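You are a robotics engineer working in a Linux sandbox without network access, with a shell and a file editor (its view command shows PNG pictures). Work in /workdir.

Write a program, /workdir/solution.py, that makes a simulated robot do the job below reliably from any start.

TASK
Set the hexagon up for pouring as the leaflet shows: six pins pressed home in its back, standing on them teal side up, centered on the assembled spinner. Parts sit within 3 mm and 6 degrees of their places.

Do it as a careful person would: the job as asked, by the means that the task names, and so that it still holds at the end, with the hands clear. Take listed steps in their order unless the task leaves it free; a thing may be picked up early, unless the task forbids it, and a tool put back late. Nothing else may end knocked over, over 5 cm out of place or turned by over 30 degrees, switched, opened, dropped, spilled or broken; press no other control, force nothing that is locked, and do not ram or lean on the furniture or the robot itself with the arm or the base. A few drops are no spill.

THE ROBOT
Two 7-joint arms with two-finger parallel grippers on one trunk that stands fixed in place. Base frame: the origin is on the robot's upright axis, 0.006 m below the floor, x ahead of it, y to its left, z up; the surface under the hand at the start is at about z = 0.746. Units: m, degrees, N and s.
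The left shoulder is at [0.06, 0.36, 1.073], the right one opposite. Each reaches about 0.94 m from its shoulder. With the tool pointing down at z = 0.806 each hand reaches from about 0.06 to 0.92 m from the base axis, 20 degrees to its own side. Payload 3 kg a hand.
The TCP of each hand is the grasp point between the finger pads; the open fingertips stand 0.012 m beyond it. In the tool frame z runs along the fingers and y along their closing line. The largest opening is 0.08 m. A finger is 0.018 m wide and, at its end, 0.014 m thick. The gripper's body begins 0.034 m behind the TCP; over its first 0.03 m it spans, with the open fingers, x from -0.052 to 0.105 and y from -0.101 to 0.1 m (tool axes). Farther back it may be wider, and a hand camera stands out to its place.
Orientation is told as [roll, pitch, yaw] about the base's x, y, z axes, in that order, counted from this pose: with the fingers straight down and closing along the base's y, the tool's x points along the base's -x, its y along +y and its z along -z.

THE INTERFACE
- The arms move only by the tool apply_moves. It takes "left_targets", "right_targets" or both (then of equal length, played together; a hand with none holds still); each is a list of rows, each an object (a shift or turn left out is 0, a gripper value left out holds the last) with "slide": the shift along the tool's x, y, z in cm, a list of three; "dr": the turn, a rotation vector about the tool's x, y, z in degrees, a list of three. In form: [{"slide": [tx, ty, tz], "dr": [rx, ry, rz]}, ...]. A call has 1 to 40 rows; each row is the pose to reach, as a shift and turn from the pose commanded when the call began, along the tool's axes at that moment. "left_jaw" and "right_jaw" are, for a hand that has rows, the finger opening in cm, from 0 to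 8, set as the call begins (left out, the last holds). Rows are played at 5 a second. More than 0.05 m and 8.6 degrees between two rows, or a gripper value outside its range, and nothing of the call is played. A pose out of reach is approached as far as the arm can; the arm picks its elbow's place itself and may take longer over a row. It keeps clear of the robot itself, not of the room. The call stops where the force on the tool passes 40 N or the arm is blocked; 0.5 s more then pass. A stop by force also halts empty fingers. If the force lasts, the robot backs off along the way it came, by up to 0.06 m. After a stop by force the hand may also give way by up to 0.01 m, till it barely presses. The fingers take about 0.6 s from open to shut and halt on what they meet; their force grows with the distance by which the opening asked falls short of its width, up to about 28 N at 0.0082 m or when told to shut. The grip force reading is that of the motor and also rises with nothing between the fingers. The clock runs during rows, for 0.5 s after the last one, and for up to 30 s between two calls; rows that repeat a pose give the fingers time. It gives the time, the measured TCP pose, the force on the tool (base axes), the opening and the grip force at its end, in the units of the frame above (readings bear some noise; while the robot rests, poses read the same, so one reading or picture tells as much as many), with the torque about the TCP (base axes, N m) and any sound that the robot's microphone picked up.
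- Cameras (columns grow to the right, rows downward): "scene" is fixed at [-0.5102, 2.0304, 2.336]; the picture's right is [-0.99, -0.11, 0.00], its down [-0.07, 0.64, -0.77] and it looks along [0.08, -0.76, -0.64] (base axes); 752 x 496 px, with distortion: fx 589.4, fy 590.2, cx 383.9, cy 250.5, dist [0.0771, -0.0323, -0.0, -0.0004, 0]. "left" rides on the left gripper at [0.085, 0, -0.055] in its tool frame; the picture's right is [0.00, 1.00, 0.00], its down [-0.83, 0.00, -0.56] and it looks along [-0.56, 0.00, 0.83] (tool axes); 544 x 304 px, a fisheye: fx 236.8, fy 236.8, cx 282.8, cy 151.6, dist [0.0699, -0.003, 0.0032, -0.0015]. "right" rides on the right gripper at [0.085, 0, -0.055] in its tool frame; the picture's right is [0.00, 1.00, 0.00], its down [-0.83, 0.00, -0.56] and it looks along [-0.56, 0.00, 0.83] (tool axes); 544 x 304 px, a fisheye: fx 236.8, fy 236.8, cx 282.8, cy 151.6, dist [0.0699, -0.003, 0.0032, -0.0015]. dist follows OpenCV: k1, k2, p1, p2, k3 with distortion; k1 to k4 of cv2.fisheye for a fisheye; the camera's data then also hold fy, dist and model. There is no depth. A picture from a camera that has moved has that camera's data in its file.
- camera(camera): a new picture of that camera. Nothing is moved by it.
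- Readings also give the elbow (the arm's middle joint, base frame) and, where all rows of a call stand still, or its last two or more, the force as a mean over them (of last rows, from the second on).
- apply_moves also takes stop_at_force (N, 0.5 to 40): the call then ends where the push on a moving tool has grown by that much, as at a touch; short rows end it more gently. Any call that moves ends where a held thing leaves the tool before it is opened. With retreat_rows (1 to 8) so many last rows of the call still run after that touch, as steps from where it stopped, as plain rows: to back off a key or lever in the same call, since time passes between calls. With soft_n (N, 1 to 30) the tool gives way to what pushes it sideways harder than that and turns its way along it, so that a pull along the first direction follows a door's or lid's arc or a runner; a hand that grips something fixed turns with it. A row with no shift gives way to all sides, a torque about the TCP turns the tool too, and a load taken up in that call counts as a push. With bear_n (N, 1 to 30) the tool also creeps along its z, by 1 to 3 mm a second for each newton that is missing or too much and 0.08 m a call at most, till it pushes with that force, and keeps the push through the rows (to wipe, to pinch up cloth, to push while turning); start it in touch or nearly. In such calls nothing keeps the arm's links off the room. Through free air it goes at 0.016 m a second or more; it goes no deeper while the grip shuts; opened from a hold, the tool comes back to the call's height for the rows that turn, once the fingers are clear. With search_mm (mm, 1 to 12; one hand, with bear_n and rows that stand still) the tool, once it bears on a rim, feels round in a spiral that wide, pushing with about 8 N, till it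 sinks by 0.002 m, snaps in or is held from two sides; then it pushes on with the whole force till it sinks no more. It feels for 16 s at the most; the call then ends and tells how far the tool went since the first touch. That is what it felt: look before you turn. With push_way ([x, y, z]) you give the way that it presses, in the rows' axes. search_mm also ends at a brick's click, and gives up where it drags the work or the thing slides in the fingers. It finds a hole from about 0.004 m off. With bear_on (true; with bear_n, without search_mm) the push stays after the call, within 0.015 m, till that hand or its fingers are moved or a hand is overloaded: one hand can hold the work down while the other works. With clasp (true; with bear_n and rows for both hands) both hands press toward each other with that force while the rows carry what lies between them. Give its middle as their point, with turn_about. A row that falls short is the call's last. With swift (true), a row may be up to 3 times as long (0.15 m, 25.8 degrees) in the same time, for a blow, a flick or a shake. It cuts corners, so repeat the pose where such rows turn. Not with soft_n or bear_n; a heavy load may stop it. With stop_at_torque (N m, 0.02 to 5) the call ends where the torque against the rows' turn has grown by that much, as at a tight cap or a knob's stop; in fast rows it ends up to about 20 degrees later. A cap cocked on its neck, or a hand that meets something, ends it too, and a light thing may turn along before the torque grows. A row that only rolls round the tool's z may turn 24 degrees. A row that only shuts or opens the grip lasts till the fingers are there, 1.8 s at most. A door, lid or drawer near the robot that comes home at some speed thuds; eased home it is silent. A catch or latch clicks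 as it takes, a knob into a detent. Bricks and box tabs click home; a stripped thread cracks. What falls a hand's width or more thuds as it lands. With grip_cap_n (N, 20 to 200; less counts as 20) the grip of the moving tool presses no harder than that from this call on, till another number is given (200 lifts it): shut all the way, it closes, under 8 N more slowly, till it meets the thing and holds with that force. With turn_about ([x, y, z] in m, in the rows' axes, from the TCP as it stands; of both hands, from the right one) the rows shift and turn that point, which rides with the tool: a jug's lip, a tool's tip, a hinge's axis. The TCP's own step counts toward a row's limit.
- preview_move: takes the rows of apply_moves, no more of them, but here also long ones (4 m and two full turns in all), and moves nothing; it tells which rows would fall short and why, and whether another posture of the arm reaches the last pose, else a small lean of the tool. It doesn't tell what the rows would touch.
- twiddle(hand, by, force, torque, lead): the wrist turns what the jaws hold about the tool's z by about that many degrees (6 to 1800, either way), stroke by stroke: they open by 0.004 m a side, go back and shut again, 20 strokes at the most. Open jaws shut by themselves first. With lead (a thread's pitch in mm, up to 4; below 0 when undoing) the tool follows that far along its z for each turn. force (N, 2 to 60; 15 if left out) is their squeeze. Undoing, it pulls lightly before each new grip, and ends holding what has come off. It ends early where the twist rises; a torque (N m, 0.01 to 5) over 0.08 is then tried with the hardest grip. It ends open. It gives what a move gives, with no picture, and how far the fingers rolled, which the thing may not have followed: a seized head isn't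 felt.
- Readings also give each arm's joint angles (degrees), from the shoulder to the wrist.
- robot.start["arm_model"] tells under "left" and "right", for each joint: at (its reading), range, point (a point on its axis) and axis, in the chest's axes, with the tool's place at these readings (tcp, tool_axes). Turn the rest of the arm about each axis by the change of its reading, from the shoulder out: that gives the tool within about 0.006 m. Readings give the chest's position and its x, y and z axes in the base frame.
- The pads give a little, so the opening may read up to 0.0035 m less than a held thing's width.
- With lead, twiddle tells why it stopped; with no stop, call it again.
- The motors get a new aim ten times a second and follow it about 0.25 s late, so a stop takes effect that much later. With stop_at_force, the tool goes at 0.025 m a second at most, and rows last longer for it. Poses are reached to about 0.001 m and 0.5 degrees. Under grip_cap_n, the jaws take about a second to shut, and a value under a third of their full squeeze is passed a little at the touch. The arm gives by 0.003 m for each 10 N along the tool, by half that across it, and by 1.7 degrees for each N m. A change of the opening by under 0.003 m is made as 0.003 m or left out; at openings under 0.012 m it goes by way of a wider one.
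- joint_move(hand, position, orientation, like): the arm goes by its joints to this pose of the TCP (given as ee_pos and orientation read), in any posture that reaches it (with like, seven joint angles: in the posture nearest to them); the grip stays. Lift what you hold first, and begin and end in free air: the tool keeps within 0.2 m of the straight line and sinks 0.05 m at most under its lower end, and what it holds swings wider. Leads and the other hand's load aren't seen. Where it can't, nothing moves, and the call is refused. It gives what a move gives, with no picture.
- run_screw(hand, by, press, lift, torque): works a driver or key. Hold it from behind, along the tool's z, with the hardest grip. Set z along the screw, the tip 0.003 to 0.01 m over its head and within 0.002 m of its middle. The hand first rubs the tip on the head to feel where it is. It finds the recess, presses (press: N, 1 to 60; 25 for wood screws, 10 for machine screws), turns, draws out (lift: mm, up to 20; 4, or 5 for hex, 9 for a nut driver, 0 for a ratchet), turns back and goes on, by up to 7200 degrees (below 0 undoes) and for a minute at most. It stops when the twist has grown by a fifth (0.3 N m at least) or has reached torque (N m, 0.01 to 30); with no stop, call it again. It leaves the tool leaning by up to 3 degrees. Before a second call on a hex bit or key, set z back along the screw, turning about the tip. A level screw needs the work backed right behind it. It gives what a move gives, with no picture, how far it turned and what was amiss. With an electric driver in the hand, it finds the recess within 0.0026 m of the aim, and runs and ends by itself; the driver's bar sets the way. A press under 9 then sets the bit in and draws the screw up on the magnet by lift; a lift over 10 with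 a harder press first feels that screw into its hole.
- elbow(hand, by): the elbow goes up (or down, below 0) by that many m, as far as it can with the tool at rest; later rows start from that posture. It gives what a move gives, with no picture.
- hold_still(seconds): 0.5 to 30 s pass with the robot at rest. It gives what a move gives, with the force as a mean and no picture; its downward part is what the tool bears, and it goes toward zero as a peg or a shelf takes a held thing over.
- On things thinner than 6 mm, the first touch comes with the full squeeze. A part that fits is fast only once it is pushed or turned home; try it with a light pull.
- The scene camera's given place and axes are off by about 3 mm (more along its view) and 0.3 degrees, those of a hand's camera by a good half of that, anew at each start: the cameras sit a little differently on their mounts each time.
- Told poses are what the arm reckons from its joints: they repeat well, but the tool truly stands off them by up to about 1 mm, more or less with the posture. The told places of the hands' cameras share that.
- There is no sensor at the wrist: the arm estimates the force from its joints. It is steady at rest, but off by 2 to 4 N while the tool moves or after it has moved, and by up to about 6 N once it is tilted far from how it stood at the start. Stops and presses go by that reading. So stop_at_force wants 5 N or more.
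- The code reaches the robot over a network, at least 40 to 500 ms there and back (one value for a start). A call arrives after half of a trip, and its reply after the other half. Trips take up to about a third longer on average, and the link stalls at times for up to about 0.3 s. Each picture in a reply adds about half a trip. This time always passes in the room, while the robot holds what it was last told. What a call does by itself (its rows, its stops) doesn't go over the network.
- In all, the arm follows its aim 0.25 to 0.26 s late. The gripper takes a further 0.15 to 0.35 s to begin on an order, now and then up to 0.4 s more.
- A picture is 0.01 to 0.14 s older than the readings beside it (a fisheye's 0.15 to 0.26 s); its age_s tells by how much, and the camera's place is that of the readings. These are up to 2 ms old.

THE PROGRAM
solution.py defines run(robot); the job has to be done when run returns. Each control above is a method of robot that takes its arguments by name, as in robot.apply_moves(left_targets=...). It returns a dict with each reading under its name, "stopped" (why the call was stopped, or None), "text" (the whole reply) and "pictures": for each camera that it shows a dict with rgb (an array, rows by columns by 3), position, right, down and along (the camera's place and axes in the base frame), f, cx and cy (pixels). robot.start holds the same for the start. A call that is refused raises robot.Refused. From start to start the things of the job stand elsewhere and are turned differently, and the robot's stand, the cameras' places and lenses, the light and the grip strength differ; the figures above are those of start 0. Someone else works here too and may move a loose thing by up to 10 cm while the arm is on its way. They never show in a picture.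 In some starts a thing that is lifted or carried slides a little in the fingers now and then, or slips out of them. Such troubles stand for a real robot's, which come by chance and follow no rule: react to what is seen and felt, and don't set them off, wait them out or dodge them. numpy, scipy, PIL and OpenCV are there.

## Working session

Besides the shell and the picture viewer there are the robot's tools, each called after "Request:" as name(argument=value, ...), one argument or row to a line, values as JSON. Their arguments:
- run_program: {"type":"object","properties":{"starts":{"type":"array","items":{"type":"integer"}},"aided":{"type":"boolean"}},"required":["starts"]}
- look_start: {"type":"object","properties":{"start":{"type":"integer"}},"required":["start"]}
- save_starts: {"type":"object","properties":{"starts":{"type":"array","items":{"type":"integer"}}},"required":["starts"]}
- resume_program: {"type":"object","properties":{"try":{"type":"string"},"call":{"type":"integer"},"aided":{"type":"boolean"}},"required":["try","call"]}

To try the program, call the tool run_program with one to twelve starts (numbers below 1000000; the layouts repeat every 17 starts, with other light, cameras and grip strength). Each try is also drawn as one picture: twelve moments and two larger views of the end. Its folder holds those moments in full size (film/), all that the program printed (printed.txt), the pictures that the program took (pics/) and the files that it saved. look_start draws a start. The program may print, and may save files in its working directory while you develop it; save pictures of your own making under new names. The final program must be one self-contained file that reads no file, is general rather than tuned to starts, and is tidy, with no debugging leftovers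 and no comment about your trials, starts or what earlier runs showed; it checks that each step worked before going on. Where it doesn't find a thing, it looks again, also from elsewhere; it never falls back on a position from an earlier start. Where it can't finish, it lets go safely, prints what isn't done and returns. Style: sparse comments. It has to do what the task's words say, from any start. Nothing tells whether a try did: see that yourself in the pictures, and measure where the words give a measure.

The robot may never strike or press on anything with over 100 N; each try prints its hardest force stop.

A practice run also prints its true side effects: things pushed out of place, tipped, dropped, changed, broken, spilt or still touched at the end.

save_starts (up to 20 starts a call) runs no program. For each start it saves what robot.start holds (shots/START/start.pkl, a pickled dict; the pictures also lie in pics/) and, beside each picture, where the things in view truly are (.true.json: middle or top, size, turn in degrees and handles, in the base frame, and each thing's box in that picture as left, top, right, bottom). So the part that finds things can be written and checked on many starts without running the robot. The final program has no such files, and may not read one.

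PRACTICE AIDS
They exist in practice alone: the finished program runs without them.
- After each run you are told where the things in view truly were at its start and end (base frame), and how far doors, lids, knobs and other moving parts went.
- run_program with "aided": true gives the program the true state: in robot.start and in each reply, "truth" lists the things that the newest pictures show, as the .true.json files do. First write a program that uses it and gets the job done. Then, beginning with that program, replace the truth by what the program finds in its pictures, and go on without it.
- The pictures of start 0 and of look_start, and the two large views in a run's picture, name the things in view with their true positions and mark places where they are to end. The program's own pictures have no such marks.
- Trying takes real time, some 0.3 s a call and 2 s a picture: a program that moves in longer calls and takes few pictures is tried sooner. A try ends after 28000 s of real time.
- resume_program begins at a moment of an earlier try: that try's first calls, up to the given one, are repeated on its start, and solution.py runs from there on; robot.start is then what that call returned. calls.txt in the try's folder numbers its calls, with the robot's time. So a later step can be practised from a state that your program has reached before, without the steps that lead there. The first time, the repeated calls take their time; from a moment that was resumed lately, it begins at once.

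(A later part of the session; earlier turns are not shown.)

```bash
cd /workdir && ls && wc -l src/*.py && cat dev/build.sh && cat src/a_geom.py src/b_rig.py
```

```text
__pycache__
dev
m.png
m2.png
pics
runs
shots
solution.py
src
start0
truth.py
  217 src/a_geom.py
  165 src/b_rig.py
  180 src/c_kit.py
  161 src/d_pins.py
  333 src/e_bench.py
  394 src/f_pins.py
  151 src/g_spinner.py
  176 src/h_stand.py
   25 src/i_run.py
 1802 total
cd /workdir; cat src/*.py dev/rec.py dev/$1.py > solution.py; python3 -m pyflakes solution.py 2>/dev/null; python3 -m py_compile solution.py
"""Pins into the hexagon's back, spinner put together, hexagon turned over and centred on it."""
from contextlib import suppress

import cv2
import numpy as np
from scipy.optimize import least_squares
from scipy.spatial.transform import Rotation

MM = 0.001
ORIGIN, UP = np.zeros(3), np.array([0.0, 0.0, 1.0])
DOWNWARD = np.diag([-1.0, 1.0, -1.0])
HANDS = ("left", "right")


class Trouble(Exception):
    """A step did not work."""


# ---------------------------------------------------------------- geometry

def vec(*v):
    return np.array(v, float)


def norm(v):
    return float(np.linalg.norm(v))


def unit(v):
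    v = np.asarray(v, float)
    return v / (np.linalg.norm(v, axis=-1, keepdims=True) + 1e-12)


def heading(deg):
    a = np.radians(deg)
    return np.stack([np.cos(a), np.sin(a), 0 * a], -1)


def bearing(v):
    return float(np.degrees(np.arctan2(v[1], v[0])))


def wrap(deg, period=360.0):
    return (deg + period / 2) % period - period / 2


def at_height(p, z):
    return vec(p[0], p[1], z)


def apart(p, q):
    return norm(np.asarray(p)[:2] - np.asarray(q)[:2])


def turn(axis, deg):
    return Rotation.from_rotvec(unit(axis) * np.radians(deg)).as_matrix()


def rpy(roll, pitch, yaw):
    return Rotation.from_euler("xyz", [roll, pitch, yaw], degrees=True).as_matrix() @ DOWNWARD


def down(yaw):
    return rpy(0, 0, yaw)


def axes(z, x):
    z = unit(z)
    x = unit(x - z * (z @ x))
    return np.column_stack([x, np.cross(z, x), z])


def angle_between(A, B):
    return float(np.degrees(Rotation.from_matrix(A.T @ B).magnitude()))


def levelling(n):
    """The smallest turn that stands n upright."""
    return turn(np.cross(n, UP), np.degrees(np.arccos(np.clip(n[2], -1, 1))))


def tilt_of(n):
    return float(np.degrees(np.arccos(np.clip(abs(unit(n)[2]), 0, 1))))


# ---------------------------------------------------------------- cameras

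class View:
    """A fisheye picture with its place; the columns of R are right, down and along."""

    def __init__(self, picture, mount):
        self.rgb = picture["rgb"].astype(np.float32)
        self.grey = self.rgb.mean(2)
        soft = cv2.GaussianBlur(self.rgb, (0, 0), 0.6) + 6
        self.red = np.log(soft[..., 0] / soft[..., 1])
        self.rosy = cv2.erode(self.red - 0.6 * np.log(soft[..., 1] / soft[..., 2]), np.ones((3, 3), np.uint8))
        self.f = vec(picture["f"], picture["fy"])
        self.c = vec(picture["cx"], picture["cy"])
        self.k = np.asarray(picture["dist"], float)
        told = np.column_stack([picture[k] for k in ("right", "down", "along")])
        self.told = vec(*picture["position"]), Rotation.from_matrix(told).as_matrix()
        self.blind = np.zeros(self.rgb.shape[:2], bool)
        self.remount(mount)

    def remount(self, mount):
        p, R = self.told
        self.p, self.R = p + R @ mount[:3], R @ Rotation.from_rotvec(mount[3:]).as_matrix()

    def _stretch(self, t):
        t2 = t * t
        return 1 + t2 * (self.k[0] + t2 * (self.k[1] + t2 * (self.k[2] + t2 * self.k[3])))

    def project(self, P):
        q = (np.asarray(P) - self.p) @ self.R
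        r = np.hypot(q[..., 0], q[..., 1]) + 1e-12
        t = np.minimum(np.arctan2(r, q[..., 2]), 1.45)
        return self.c + self.f * q[..., :2] * (t * self._stretch(t) / r)[..., None]

    def rays(self, uv):
        q = (np.asarray(uv, float) - self.c) / self.f
        r = np.linalg.norm(q, axis=-1) + 1e-12
        t = r.copy()
        for _ in range(8):
            t = r / self._stretch(t)
        return np.concatenate([q * (np.sin(t) / r)[..., None], np.cos(t)[..., None]], -1) @ self.R.T

    def on_plane(self, uv, z):
        d = self.rays(uv)
        return self.p + d * ((z - self.p[2]) / np.minimum(d[..., 2], -1e-3))[..., None]

    def sees(self, uv, margin=2):
        h, w = self.blind.shape
        u, v = uv[..., 0], uv[..., 1]
        inside = (u > margin) & (u < w - 1 - margin) & (v > margin) & (v < h - 1 - margin)
        inside &= np.linalg.norm((uv - self.c) / self.f, axis=-1) < 1.12
        return inside & ~self.blind[np.clip(v, 0, h - 1).astype(int), np.clip(u, 0, w - 1).astype(int)]


def sample(image, uv):
    uv = uv.astype(np.float32)
    return cv2.remap(image, uv[..., 0], uv[..., 1], cv2.INTER_LINEAR, borderMode=cv2.BORDER_REPLICATE)


def segment(a, b, n):
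    """Points on an edge, and points a little farther along it."""
    a, b = np.asarray(a, float), np.asarray(b, float)
    P = a + np.outer((np.arange(n) + 0.5) / n, b - a)
    return P, P + (b - a) * 1e-3


def joined(parts):
    return np.concatenate([p for p, _ in parts]), np.concatenate([q for _, q in parts])


def any_edge(view, line):
    profile = sample(view.rgb, line)
    return np.linalg.norm(profile[:, 6:-2] + profile[:, 5:-3] - profile[:, 3:-5] - profile[:, 2:-6], axis=2)


def brighter_outside(view, line):
    profile = sample(view.grey, line)
    return profile[:, 6:-2] + profile[:, 5:-3] - profile[:, 3:-5] - profile[:, 2:-6]


def dark_line(view, line):
    profile = cv2.blur(sample(view.grey, line), (3, 1))
    return 2 * (np.minimum(profile[:, 8:], profile[:, :-8]) - profile[:, 4:-4])


def find_edges(view, uv, ahead, reach, response):
    """The nearest strong edges across a drawn outline: their places, normals and strengths."""
    t = unit(ahead - uv)
    n = np.stack([t[:, 1], -t[:, 0]], 1)
    s = np.arange(-reach - 3, reach + 3.01, 0.5)
    line = uv[:, None] + s[None, :, None] * n[:, None]
    g = sum(response(view, line + k * t[:, None]) for k in (-1, 0, 1)) / 3
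    s = s[4:-4]
    i = np.argmax((g * np.exp(-0.5 * (s / (1.2 * reach)) ** 2))[:, 2:-2], 1) + 2
    rows = np.arange(len(i))
    i = np.clip(i + (g[rows, i + 1] > g[rows, i]) - (g[rows, i - 1] > g[rows, i]), 1, len(s) - 2)
    a, b, c = g[rows, i - 1], g[rows, i], g[rows, i + 1]
    offset = s[i] + 0.5 * np.clip(0.5 * (a - c) / np.minimum(a - 2 * b + c, -1e-6), -1, 1)
    seen = view.sees(uv + reach * n) & view.sees(uv - reach * n)
    return uv + offset[:, None] * n, n, np.where(seen, b, np.nan)


def fit_edges(views, model, x0, sigma, reaches, response=any_edge):
    """Fits model(x, view), edges in space, to the pictures; sigma is the doubt in x0.

    Returns x and the share of the visible edges that were met.
    """
    x0, sigma = np.asarray(x0, float), np.asarray(sigma, float)
    y = np.zeros(len(x0))
    share = 0.0
    for reach in reaches:
        found = [find_edges(v, *[v.project(P) for P in model(x0 + y * sigma, v)], reach, response) for v in views]
        strength = np.concatenate([s for _, _, s in found])
        good = np.nan_to_num(strength) > 6
        if good.sum() < 8:
            return x0, 0.0

        def misses(y):
            parts = []
            for v, (e, n, _) in zip(views, found):
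                P = model(x0 + y * sigma, v)[0]
                parts.append(((v.project(P) - e) * n).sum(1))
            return np.concatenate(parts)[good]

        r = misses(y)
        J = np.column_stack([(misses(y + 1e-3 * d) - r) / 1e-3 for d in np.eye(len(y))])
        dy = np.zeros(len(y))
        for scale in (0.6, 0.4, 0.25, 0.15, 0.15):
            w = 1 / (1 + ((r + J @ dy) / max(scale * reach, 0.4)) ** 2)
            dy = -np.linalg.solve(J.T @ (J * w[:, None]) + np.eye(len(y)), J.T @ (w * r) + y)
        y = y + dy
        share = float((np.abs(misses(y)) < 0.9).sum() / (~np.isnan(strength)).sum())
    return x0 + y * sigma, share


# ---------------------------------------------------------------- the robot

SHOULDER = {"left": vec(0.06, 0.36, 1.073), "right": vec(0.06, -0.36, 1.073)}
SIDE = {"left": 1, "right": -1}
CAMERA_AT = vec(0.085, 0, -0.055)
CAMERA_PITCH = 34.25
EASY_POSTURE = [-20, -26, -9, 148, -5, 58, -27]


def other(hand):
    return HANDS[hand == "left"]


def swing_and_yaw(R):
    """Splits an orientation into a lean (a rotation vector) and a turn about the upright."""
    axis = np.cross(-UP, R[:, 2])
    swing = unit(axis) * np.arctan2(norm(axis), -R[2, 2])
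    return swing, bearing(-(Rotation.from_rotvec(-swing).as_matrix() @ R)[:, 0])


def wrist_turn(hand, p, R):
    """How far the last joint is from the middle of its range."""
    wrist = p - 0.2 * R[:, 2]
    return wrap(swing_and_yaw(R)[1] - bearing(wrist - SHOULDER[hand]) + 45 * SIDE[hand])


def eye(target, distance, yaw, slant):
    """The hand's pose that shows target well clear of the fingers, seen slant degrees off the upright."""
    R = rpy(0, CAMERA_PITCH - 10 - slant, yaw)
    sight = heading(yaw) * np.sin(np.radians(slant)) - UP * np.cos(np.radians(slant))
    return target - distance * sight - R @ CAMERA_AT, R


def in_reach(hand, p, R):
    d = p - 0.207 * R[:, 2] - SHOULDER[hand]
    span = norm(d - 0.088 * unit(d - R[:, 2] * (d @ R[:, 2])))
    return 0.17 < span < 0.705 and abs(wrist_turn(hand, p, R)) < 155


def hand_pieces(opening):
    """The fingers and the gripper's body as convex pieces, in the tool's frame."""
    def slab(z, x, y0, y1, side):
        return [(sx * x * MM, side * (opening / 2 + y * MM), z * MM) for sx in (-1, 1) for y in (y0, y1)]

    pieces = []
    for side in (-1, 1):
        pieces.append(slab(12, 9, 0, 12, side) + slab(-3, 9, 0, 15, side))
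        pieces.append(slab(-3, 9.5, 2, 15, side) + slab(-34, 11, 9, 27, side))
    return [np.array(p) for p in pieces]


def cover(view, pieces, pose, mask, margin=0):
    p, R = pose
    for piece in pieces:
        between = (piece[:, None] + piece[None]).reshape(-1, 3) / 2
        hull = cv2.convexHull(np.round(view.project(p + between @ R.T)).astype(np.int32))
        cv2.fillConvexPoly(mask, hull, 1)
        if margin:
            cv2.polylines(mask, [hull], True, 1, 2 * margin + 1)


def mask_fingers(view):
    mask = np.zeros(view.blind.shape, np.uint8)
    body = [np.array([(x, y + dy, z) for x in (-0.024, 0.024) for dy in (0, 0.02) for z in (-0.034, -0.045)])
            for y in np.arange(-0.1, 0.09, 0.02)]
    cover(view, hand_pieces(view.opening) + body, view.tool, mask, 2)
    view.blind = mask > 0


class Rig:
    """Moves the arms to poses in the base frame and takes pictures."""

    def __init__(self, robot):
        self.robot = robot
        self.reply = robot.start
        self.aim = {h: self.pose(h) for h in HANDS}
        self.mount = {h: np.zeros(6) for h in HANDS}
        self.snaps = 0

    def pose(self, hand):
        return vec(*self.reply[hand + "_ee_pos"]), rpy(*self.reply[hand + "_orientation"])

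    def opening(self, hand):
        return float(self.reply[hand + "_opening"])

    def force(self, hand):
        return vec(*self.reply[hand + "_wrist_force"])

    def heard(self, sound):
        return sum(line.count(sound) for line in self.reply["text"].splitlines() if line.startswith("heard"))

    def rows(self, hand, poses):
        p0, R0 = self.aim[hand]
        rows, last = [], np.zeros(3)
        for p, R in poses:
            short = Rotation.from_matrix(R0.T @ R).as_rotvec(degrees=True)
            last = min((short, short - 360 * unit(short)), key=lambda dr: norm(dr - last))
            rows.append({"slide": (100 * (p - p0) @ R0).tolist(), "dr": last.tolist()})
        return rows

    def play(self, paths, jaws=None, **options):
        """Plays paths of poses; returns why it was stopped, or None."""
        count = max(len(path) for path in paths.values())
        paths = {h: path + path[-1:] * (count - len(path)) for h, path in paths.items()}
        for first in range(0, count, 40):
            part = {h: path[first:first + 40] for h, path in paths.items()}
            call = {h + "_targets": self.rows(h, path) for h, path in part.items()}
            call.update({h + "_jaw": 100 * float(j) for h, j in (jaws or {}).items() if j is not None})
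            self.reply = self.robot.apply_moves(**call, **options)
            self.snaps += self.heard("snap") - self.heard("pop")
            stopped = self.reply["stopped"] or ("out of reach" if "out of reach" in self.reply["text"] else None)
            self.aim.update({h: self.pose(h) if "bear_n" in options else path[-1] for h, path in part.items()})
            if stopped:
                self.aim = {h: self.pose(h) for h in HANDS}
                return stopped
        return None

    def line(self, hand, p=None, R=None, step=0.04, start=None, about=ORIGIN):
        """Poses that take the tool's point about along a straight line; the wrist turns the way that it can."""
        p0, R0 = start or self.aim[hand]
        p, R = p0 if p is None else np.asarray(p, float), R0 if R is None else R
        (s0, y0), (s1, y1) = swing_and_yaw(R0), swing_and_yaw(R)
        spin = wrap(y1 - y0)
        if abs(spin) > 20:
            spin += 360 * round((wrist_turn(hand, p, R) - wrist_turn(hand, p0, R0) - spin) / 360)
        a, b = p0 + R0 @ about, p + R @ about
        count = max(norm(b - a) / step, (abs(spin) + np.degrees(norm(s1 - s0))) / min(7, 300 * step))
        count = int(np.ceil(count + 1e-6))
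        weights = np.r_[0.4, np.ones(count - 1), 0.6] if count > 1 else np.ones(1)
        ts = np.cumsum(weights) / weights.sum()
        turns = [Rotation.from_rotvec(s0 + t * (s1 - s0)).as_matrix() @ down(y0 + t * spin) for t in ts]
        return [(a + t * (b - a) - Q @ about, Q) for t, Q in zip(ts, turns)]

    def route(self, hand, poses, step=0.04, about=ORIGIN):
        path = [self.aim[hand]]
        for p, R in poses:
            path += self.line(hand, p, R, step, path[-1], about)
        return path[1:]

    def move(self, hand, p=None, R=None, step=0.04, jaw=None, rest=1, **options):
        path = self.line(hand, p, R, step)
        return self.play({hand: path + path[-1:] * rest}, {hand: jaw}, **options)

    def unwind(self, hand, p):
        """Takes an arm to p, pointing down, with its shoulder in the middle of its range."""
        try:
            self.reply = self.robot.joint_move(hand=hand, position=p.tolist(), orientation=[0, 0, 0], like=EASY_POSTURE)
        except self.robot.Refused:
            return
        self.aim[hand] = self.pose(hand)

    def wound_up(self, hand):
        return np.abs(vec(*self.reply[hand + "_joint angles"]) - EASY_POSTURE).max() > 55

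    def grip(self, hand, opening, rows=5):
        self.play({hand: [self.aim[hand]] * rows}, {hand: opening})
        return self.opening(hand)

    def look(self, hand):
        view = View(self.robot.camera(camera=hand)["pictures"][hand], self.mount[hand])
        view.hand, view.tool, view.opening = hand, self.pose(hand), self.opening(hand)
        mask_fingers(view)
        return view
```

```bash
cd /workdir && cat src/c_kit.py
```

```text
# ---------------------------------------------------------------- finding the parts
# Sizes are in mm for a kit of scale 1.

APOTHEM, BORDER, RECESS, RECESS_DEEP, THICK, HOLES, STILT = 85.0, 77.8, 60.0, 12.0, 16.3, 83.4, 15.6
PLATTER_R, PLATTER_WALL, PLATTER_RIM, PLATTER_FLOOR = 111.0, 4.0, 7.0, 19.0
FOOT_R, FOOT_RIM, SPINDLE_TOP = 66.8, 6.5, 41.0
DISC_R, DISC_TOP, KNOB_R, KNOB = 57.5, 24.7, 13.3, 17.0
BOARD_HALF, BOARD_THICK = vec(426, 164.5, 0), 8.0
RACK_AT, RACK_HALF = vec(256.8, -121.3, 11.6), vec(116.6, 11.7, 0)
PEG_AT, LEAFLET_FROM, CLOTH_FROM = vec(-149, -101, 21), 188.0, -445.0


def ring(r, n, c=ORIGIN):
    a = np.arange(n) * 360 / n
    return c + r * heading(a), c + r * heading(a - 0.1)


def polygon(corners, n, trim=0.06):
    following = np.roll(corners, -1, 0)
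    return joined([segment(a + trim * (b - a), b - trim * (b - a), n) for a, b in zip(corners, following)])


def hexagon(apothem):
    return apothem / np.cos(np.pi / 6) * heading(60 * np.arange(6))


def rectangle(half, c=ORIGIN):
    return c + half * np.array([(1, 1, 0), (-1, 1, 0), (-1, -1, 0), (1, -1, 0)])


class Shape:
    """Edges in a level plane, so high over the board; plain points have no edge near them."""

    def __init__(self, edges, level, yaws=(0,), plain=(), response=any_edge):
        self.edges, self.level, self.yaws, self.response = joined(edges), level, yaws, response
        self.plain = np.concatenate([p for p, _ in plain]) if plain else np.zeros((0, 3))


SHAPES = {
    "platter": Shape([ring(75.5, 60), ring(91, 60)], PLATTER_FLOOR, plain=[ring(r, 16) for r in (30, 45, 60)],
                     response=dark_line),
    "hexagon": Shape([polygon(hexagon(a), 10) for a in (APOTHEM, BORDER, RECESS)], THICK, range(0, 60, 5),
                     [ring(r, 12) for r in (20, 40)]),
    "face": Shape([polygon(hexagon(APOTHEM), 14)], THICK + STILT, range(0, 60, 5), [ring(r, 16) for r in (20, 45, 70)]),
    "rim": Shape([ring(PLATTER_R, 90)], PLATTER_FLOOR + PLATTER_RIM),
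    "foot": Shape([ring(FOOT_R, 72)], FOOT_RIM, plain=[ring(r, 20) for r in (42, 54)]),
    "disc": Shape([ring(DISC_R, 72)], DISC_TOP, plain=[ring(r, 20) for r in (36, 46)]),
    "board": Shape([polygon(rectangle(BOARD_HALF), 30, 0.02), polygon(rectangle(RACK_HALF, RACK_AT), 12)], 0,
                   np.arange(-125, -55, 1.0)),
}


class Part:
    """A shape at a place; share tells how much of its visible edges the pictures bore out."""

    def __init__(self, shape, p, R, scale, share=0.0):
        self.shape, self.p, self.R, self.scale, self.share = shape, np.asarray(p, float), R, scale, share

    def at(self, mm):
        return self.p + np.asarray(mm) @ self.R.T * MM * self.scale

    def local(self, P):
        return (np.asarray(P) - self.p) @ self.R / (MM * self.scale)

    def edges(self):
        return self.at(self.shape.edges[0]), self.at(self.shape.edges[1])

    def in_tool(self, pose):
        return Part(self.shape, (self.p - pose[0]) @ pose[1], pose[1].T @ self.R, self.scale, self.share)

    def in_room(self, pose):
        return Part(self.shape, pose[0] + pose[1] @ self.p, pose[1] @ self.R, self.scale, self.share)

    def turned(self, S, about):
        return Part(self.shape, about + S @ (self.p - about), S @ self.R, self.scale)

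    def varied(self, x):
        return Part(self.shape, self.p + x[:3], Rotation.from_rotvec(x[3:6], degrees=True).as_matrix() @ self.R,
                    self.scale + x[6])

    def fitted(self, views, reaches=(5, 3, 2, 2), rise=0.5, tilt=0.05, scale=0.002):
        """The part where the pictures show it; the doubts are in mm, degrees and parts of 1."""
        x, share = fit_edges(views, lambda x, view: self.varied(x).edges(), np.zeros(7),
                             [10 * MM, 10 * MM, rise * MM, tilt, tilt, 4, scale], reaches, self.shape.response)
        part = self.varied(x)
        part.share = share
        return part


class Plan:
    """Pictures laid out on a level plane, as the strengths of edges in eight directions."""
    CELL, LOW, HIGH = 2 * MM, vec(0.2, -0.72), vec(1.0, 0.8)

    def __init__(self, views, z):
        self.z = z
        grid = np.stack(np.meshgrid(*map(np.arange, self.LOW, self.HIGH, [self.CELL] * 2), z, indexing="ij"), -1)[:, :, 0]
        self.xy, total, weight = grid[..., :2], 0, 1e-6
        for view in views:
            uv = view.project(grid)
            image = np.log(sample(view.rgb, uv) + 20)
            gx, gy = cv2.Sobel(image, -1, 0, 1), cv2.Sobel(image, -1, 1, 0)
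            xx, xy, yy = [cv2.transform(a * b, np.ones((1, 3))) for a, b in ((gx, gx), (gx, gy), (gy, gy))]
            g = np.sqrt(np.abs([c * c * xx + 2 * c * s * xy + s * s * yy for c, s, _ in heading(np.arange(8) * 22.5).tolist()]))
            w = view.sees(uv, 4) * (0.3 / np.linalg.norm(grid - view.p, axis=2).astype(np.float32)) ** 6
            total, weight = total + w * np.tanh(np.maximum(g - 1.5 * np.roll(g, 4, 0), 0) / 0.6), weight + w
        self.seen = (weight > 2e-3).astype(np.float32)
        self.edges = [cv2.dilate(e * self.seen, np.ones((3, 3), np.uint8)) for e in total / weight]

    def mean(self, maps, points, ways):
        cells = np.round(points[:, :2] / self.CELL).astype(int)
        pad, (h, w) = np.abs(cells).max(), self.seen.shape
        maps, seen = [np.pad(m, pad) for m in maps], np.pad(self.seen, pad)
        total = sum(maps[way][i:i + h, j:j + w] for (i, j), way in zip(cells + pad, ways))
        return total / np.maximum(sum(seen[i:i + h, j:j + w] for i, j in cells + pad), 0.7 * len(cells))

    def search(self, shape, scale, taken=()):
        """The best place for a shape outside the taken circles, with its score as the share."""
        bias = np.zeros_like(self.seen)
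        if len(shape.plain):
            bias -= self.mean([np.max(self.edges, 0)], shape.plain * MM * scale, [0] * len(shape.plain))
        for c, r in taken:
            bias[np.linalg.norm(self.xy - c[:2], axis=2) < r] = -9
        found = []
        for yaw in shape.yaws:
            P, Q = (points[::2] for points in Part(shape, ORIGIN, turn(UP, yaw), scale).edges())
            ways = np.round(np.arctan2(*(Q - P)[:, 1::-1].T) * 8 / np.pi + 4).astype(int) % 8
            score = self.mean(self.edges, P, ways) + bias
            best = np.unravel_index(score.argmax(), score.shape)
            found.append(Part(shape, vec(*self.xy[best], self.z), turn(UP, yaw), scale, float(score[best])))
        return max(found, key=lambda part: part.share)


def pad_edges(opening):
    """The black pads' outline as the hand's camera sees it, in the tool's frame."""
    x, y, back, tip = 9.6, 9.2, -4.6, 9.3
    edges = [((x, y, back + 2), (x, y, tip - 2)), ((x, 7, tip), (x, 2, tip)), ((-x, 2, back), (-x, 7, back)),
             ((3 - x, y, back), (x - 2, y, back)), ((-x, 0.7, back + 5), (-x, 0.7, back + 1))]
    edges = np.array(edges) * MM + vec(0, opening / 2, 0)
    return joined([segment(b, a, 6) for a, b in edges] + [segment(a, b, 6) for a, b in edges * vec(1, -1, 1)])


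def seat_camera(views, mount):
    """Shifts the camera's mount until the open pads are drawn where the pictures show them."""
    def model(shift, view):
        view.remount(np.r_[shift, mount[3:]])
        return tuple(view.tool[0] + P @ view.tool[1].T for P in pad_edges(view.opening))

    def contrast(shift):
        uv, ahead = (views[0].project(P) for P in model(shift, views[0]))
        n = unit(ahead - uv)[:, ::-1] * vec(2, -2)
        outside, inside = np.log(sample(views[0].grey, np.stack([uv + n, uv - n])) + 15)
        return np.minimum(outside - inside, 0.7).sum()

    blinds = [v.blind for v in views]
    for v in views:
        v.blind = np.zeros_like(v.blind)
    guess = max(np.mgrid[-6:7, -6:7, -9:10:3].reshape(3, -1).T * MM, key=contrast)
    shift, share = fit_edges(views, model, guess, [10 * MM] * 3, (3, 2, 2), brighter_outside)
    for v, blind in zip(views, blinds):
        v.blind = blind
    return shift if share > 0.5 else mount[:3]


def calibrate(views, part):
    """Finds how a camera sits on its hand, along with the place and size of the part that it shows."""
    def seen_with(x, view):
        view.remount(np.r_[mount[:3], x[7:]])
        return part.varied(x).edges()

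    mount, x = np.zeros(6), np.zeros(10)
    sigma = [10 * MM] * 3 + [0.2, 0.2, 3, 0.05] + [0.003] * 3
    for reaches in ((9, 7, 5, 3), (3, 2), (2, 2)):
        mount[:3] = seat_camera(views, mount)
        x, share = fit_edges(views, seen_with, x, sigma, reaches, part.shape.response)
        mount[3:] = x[7:]
    part = part.varied(x)
    part.share = share
    return mount, part
```

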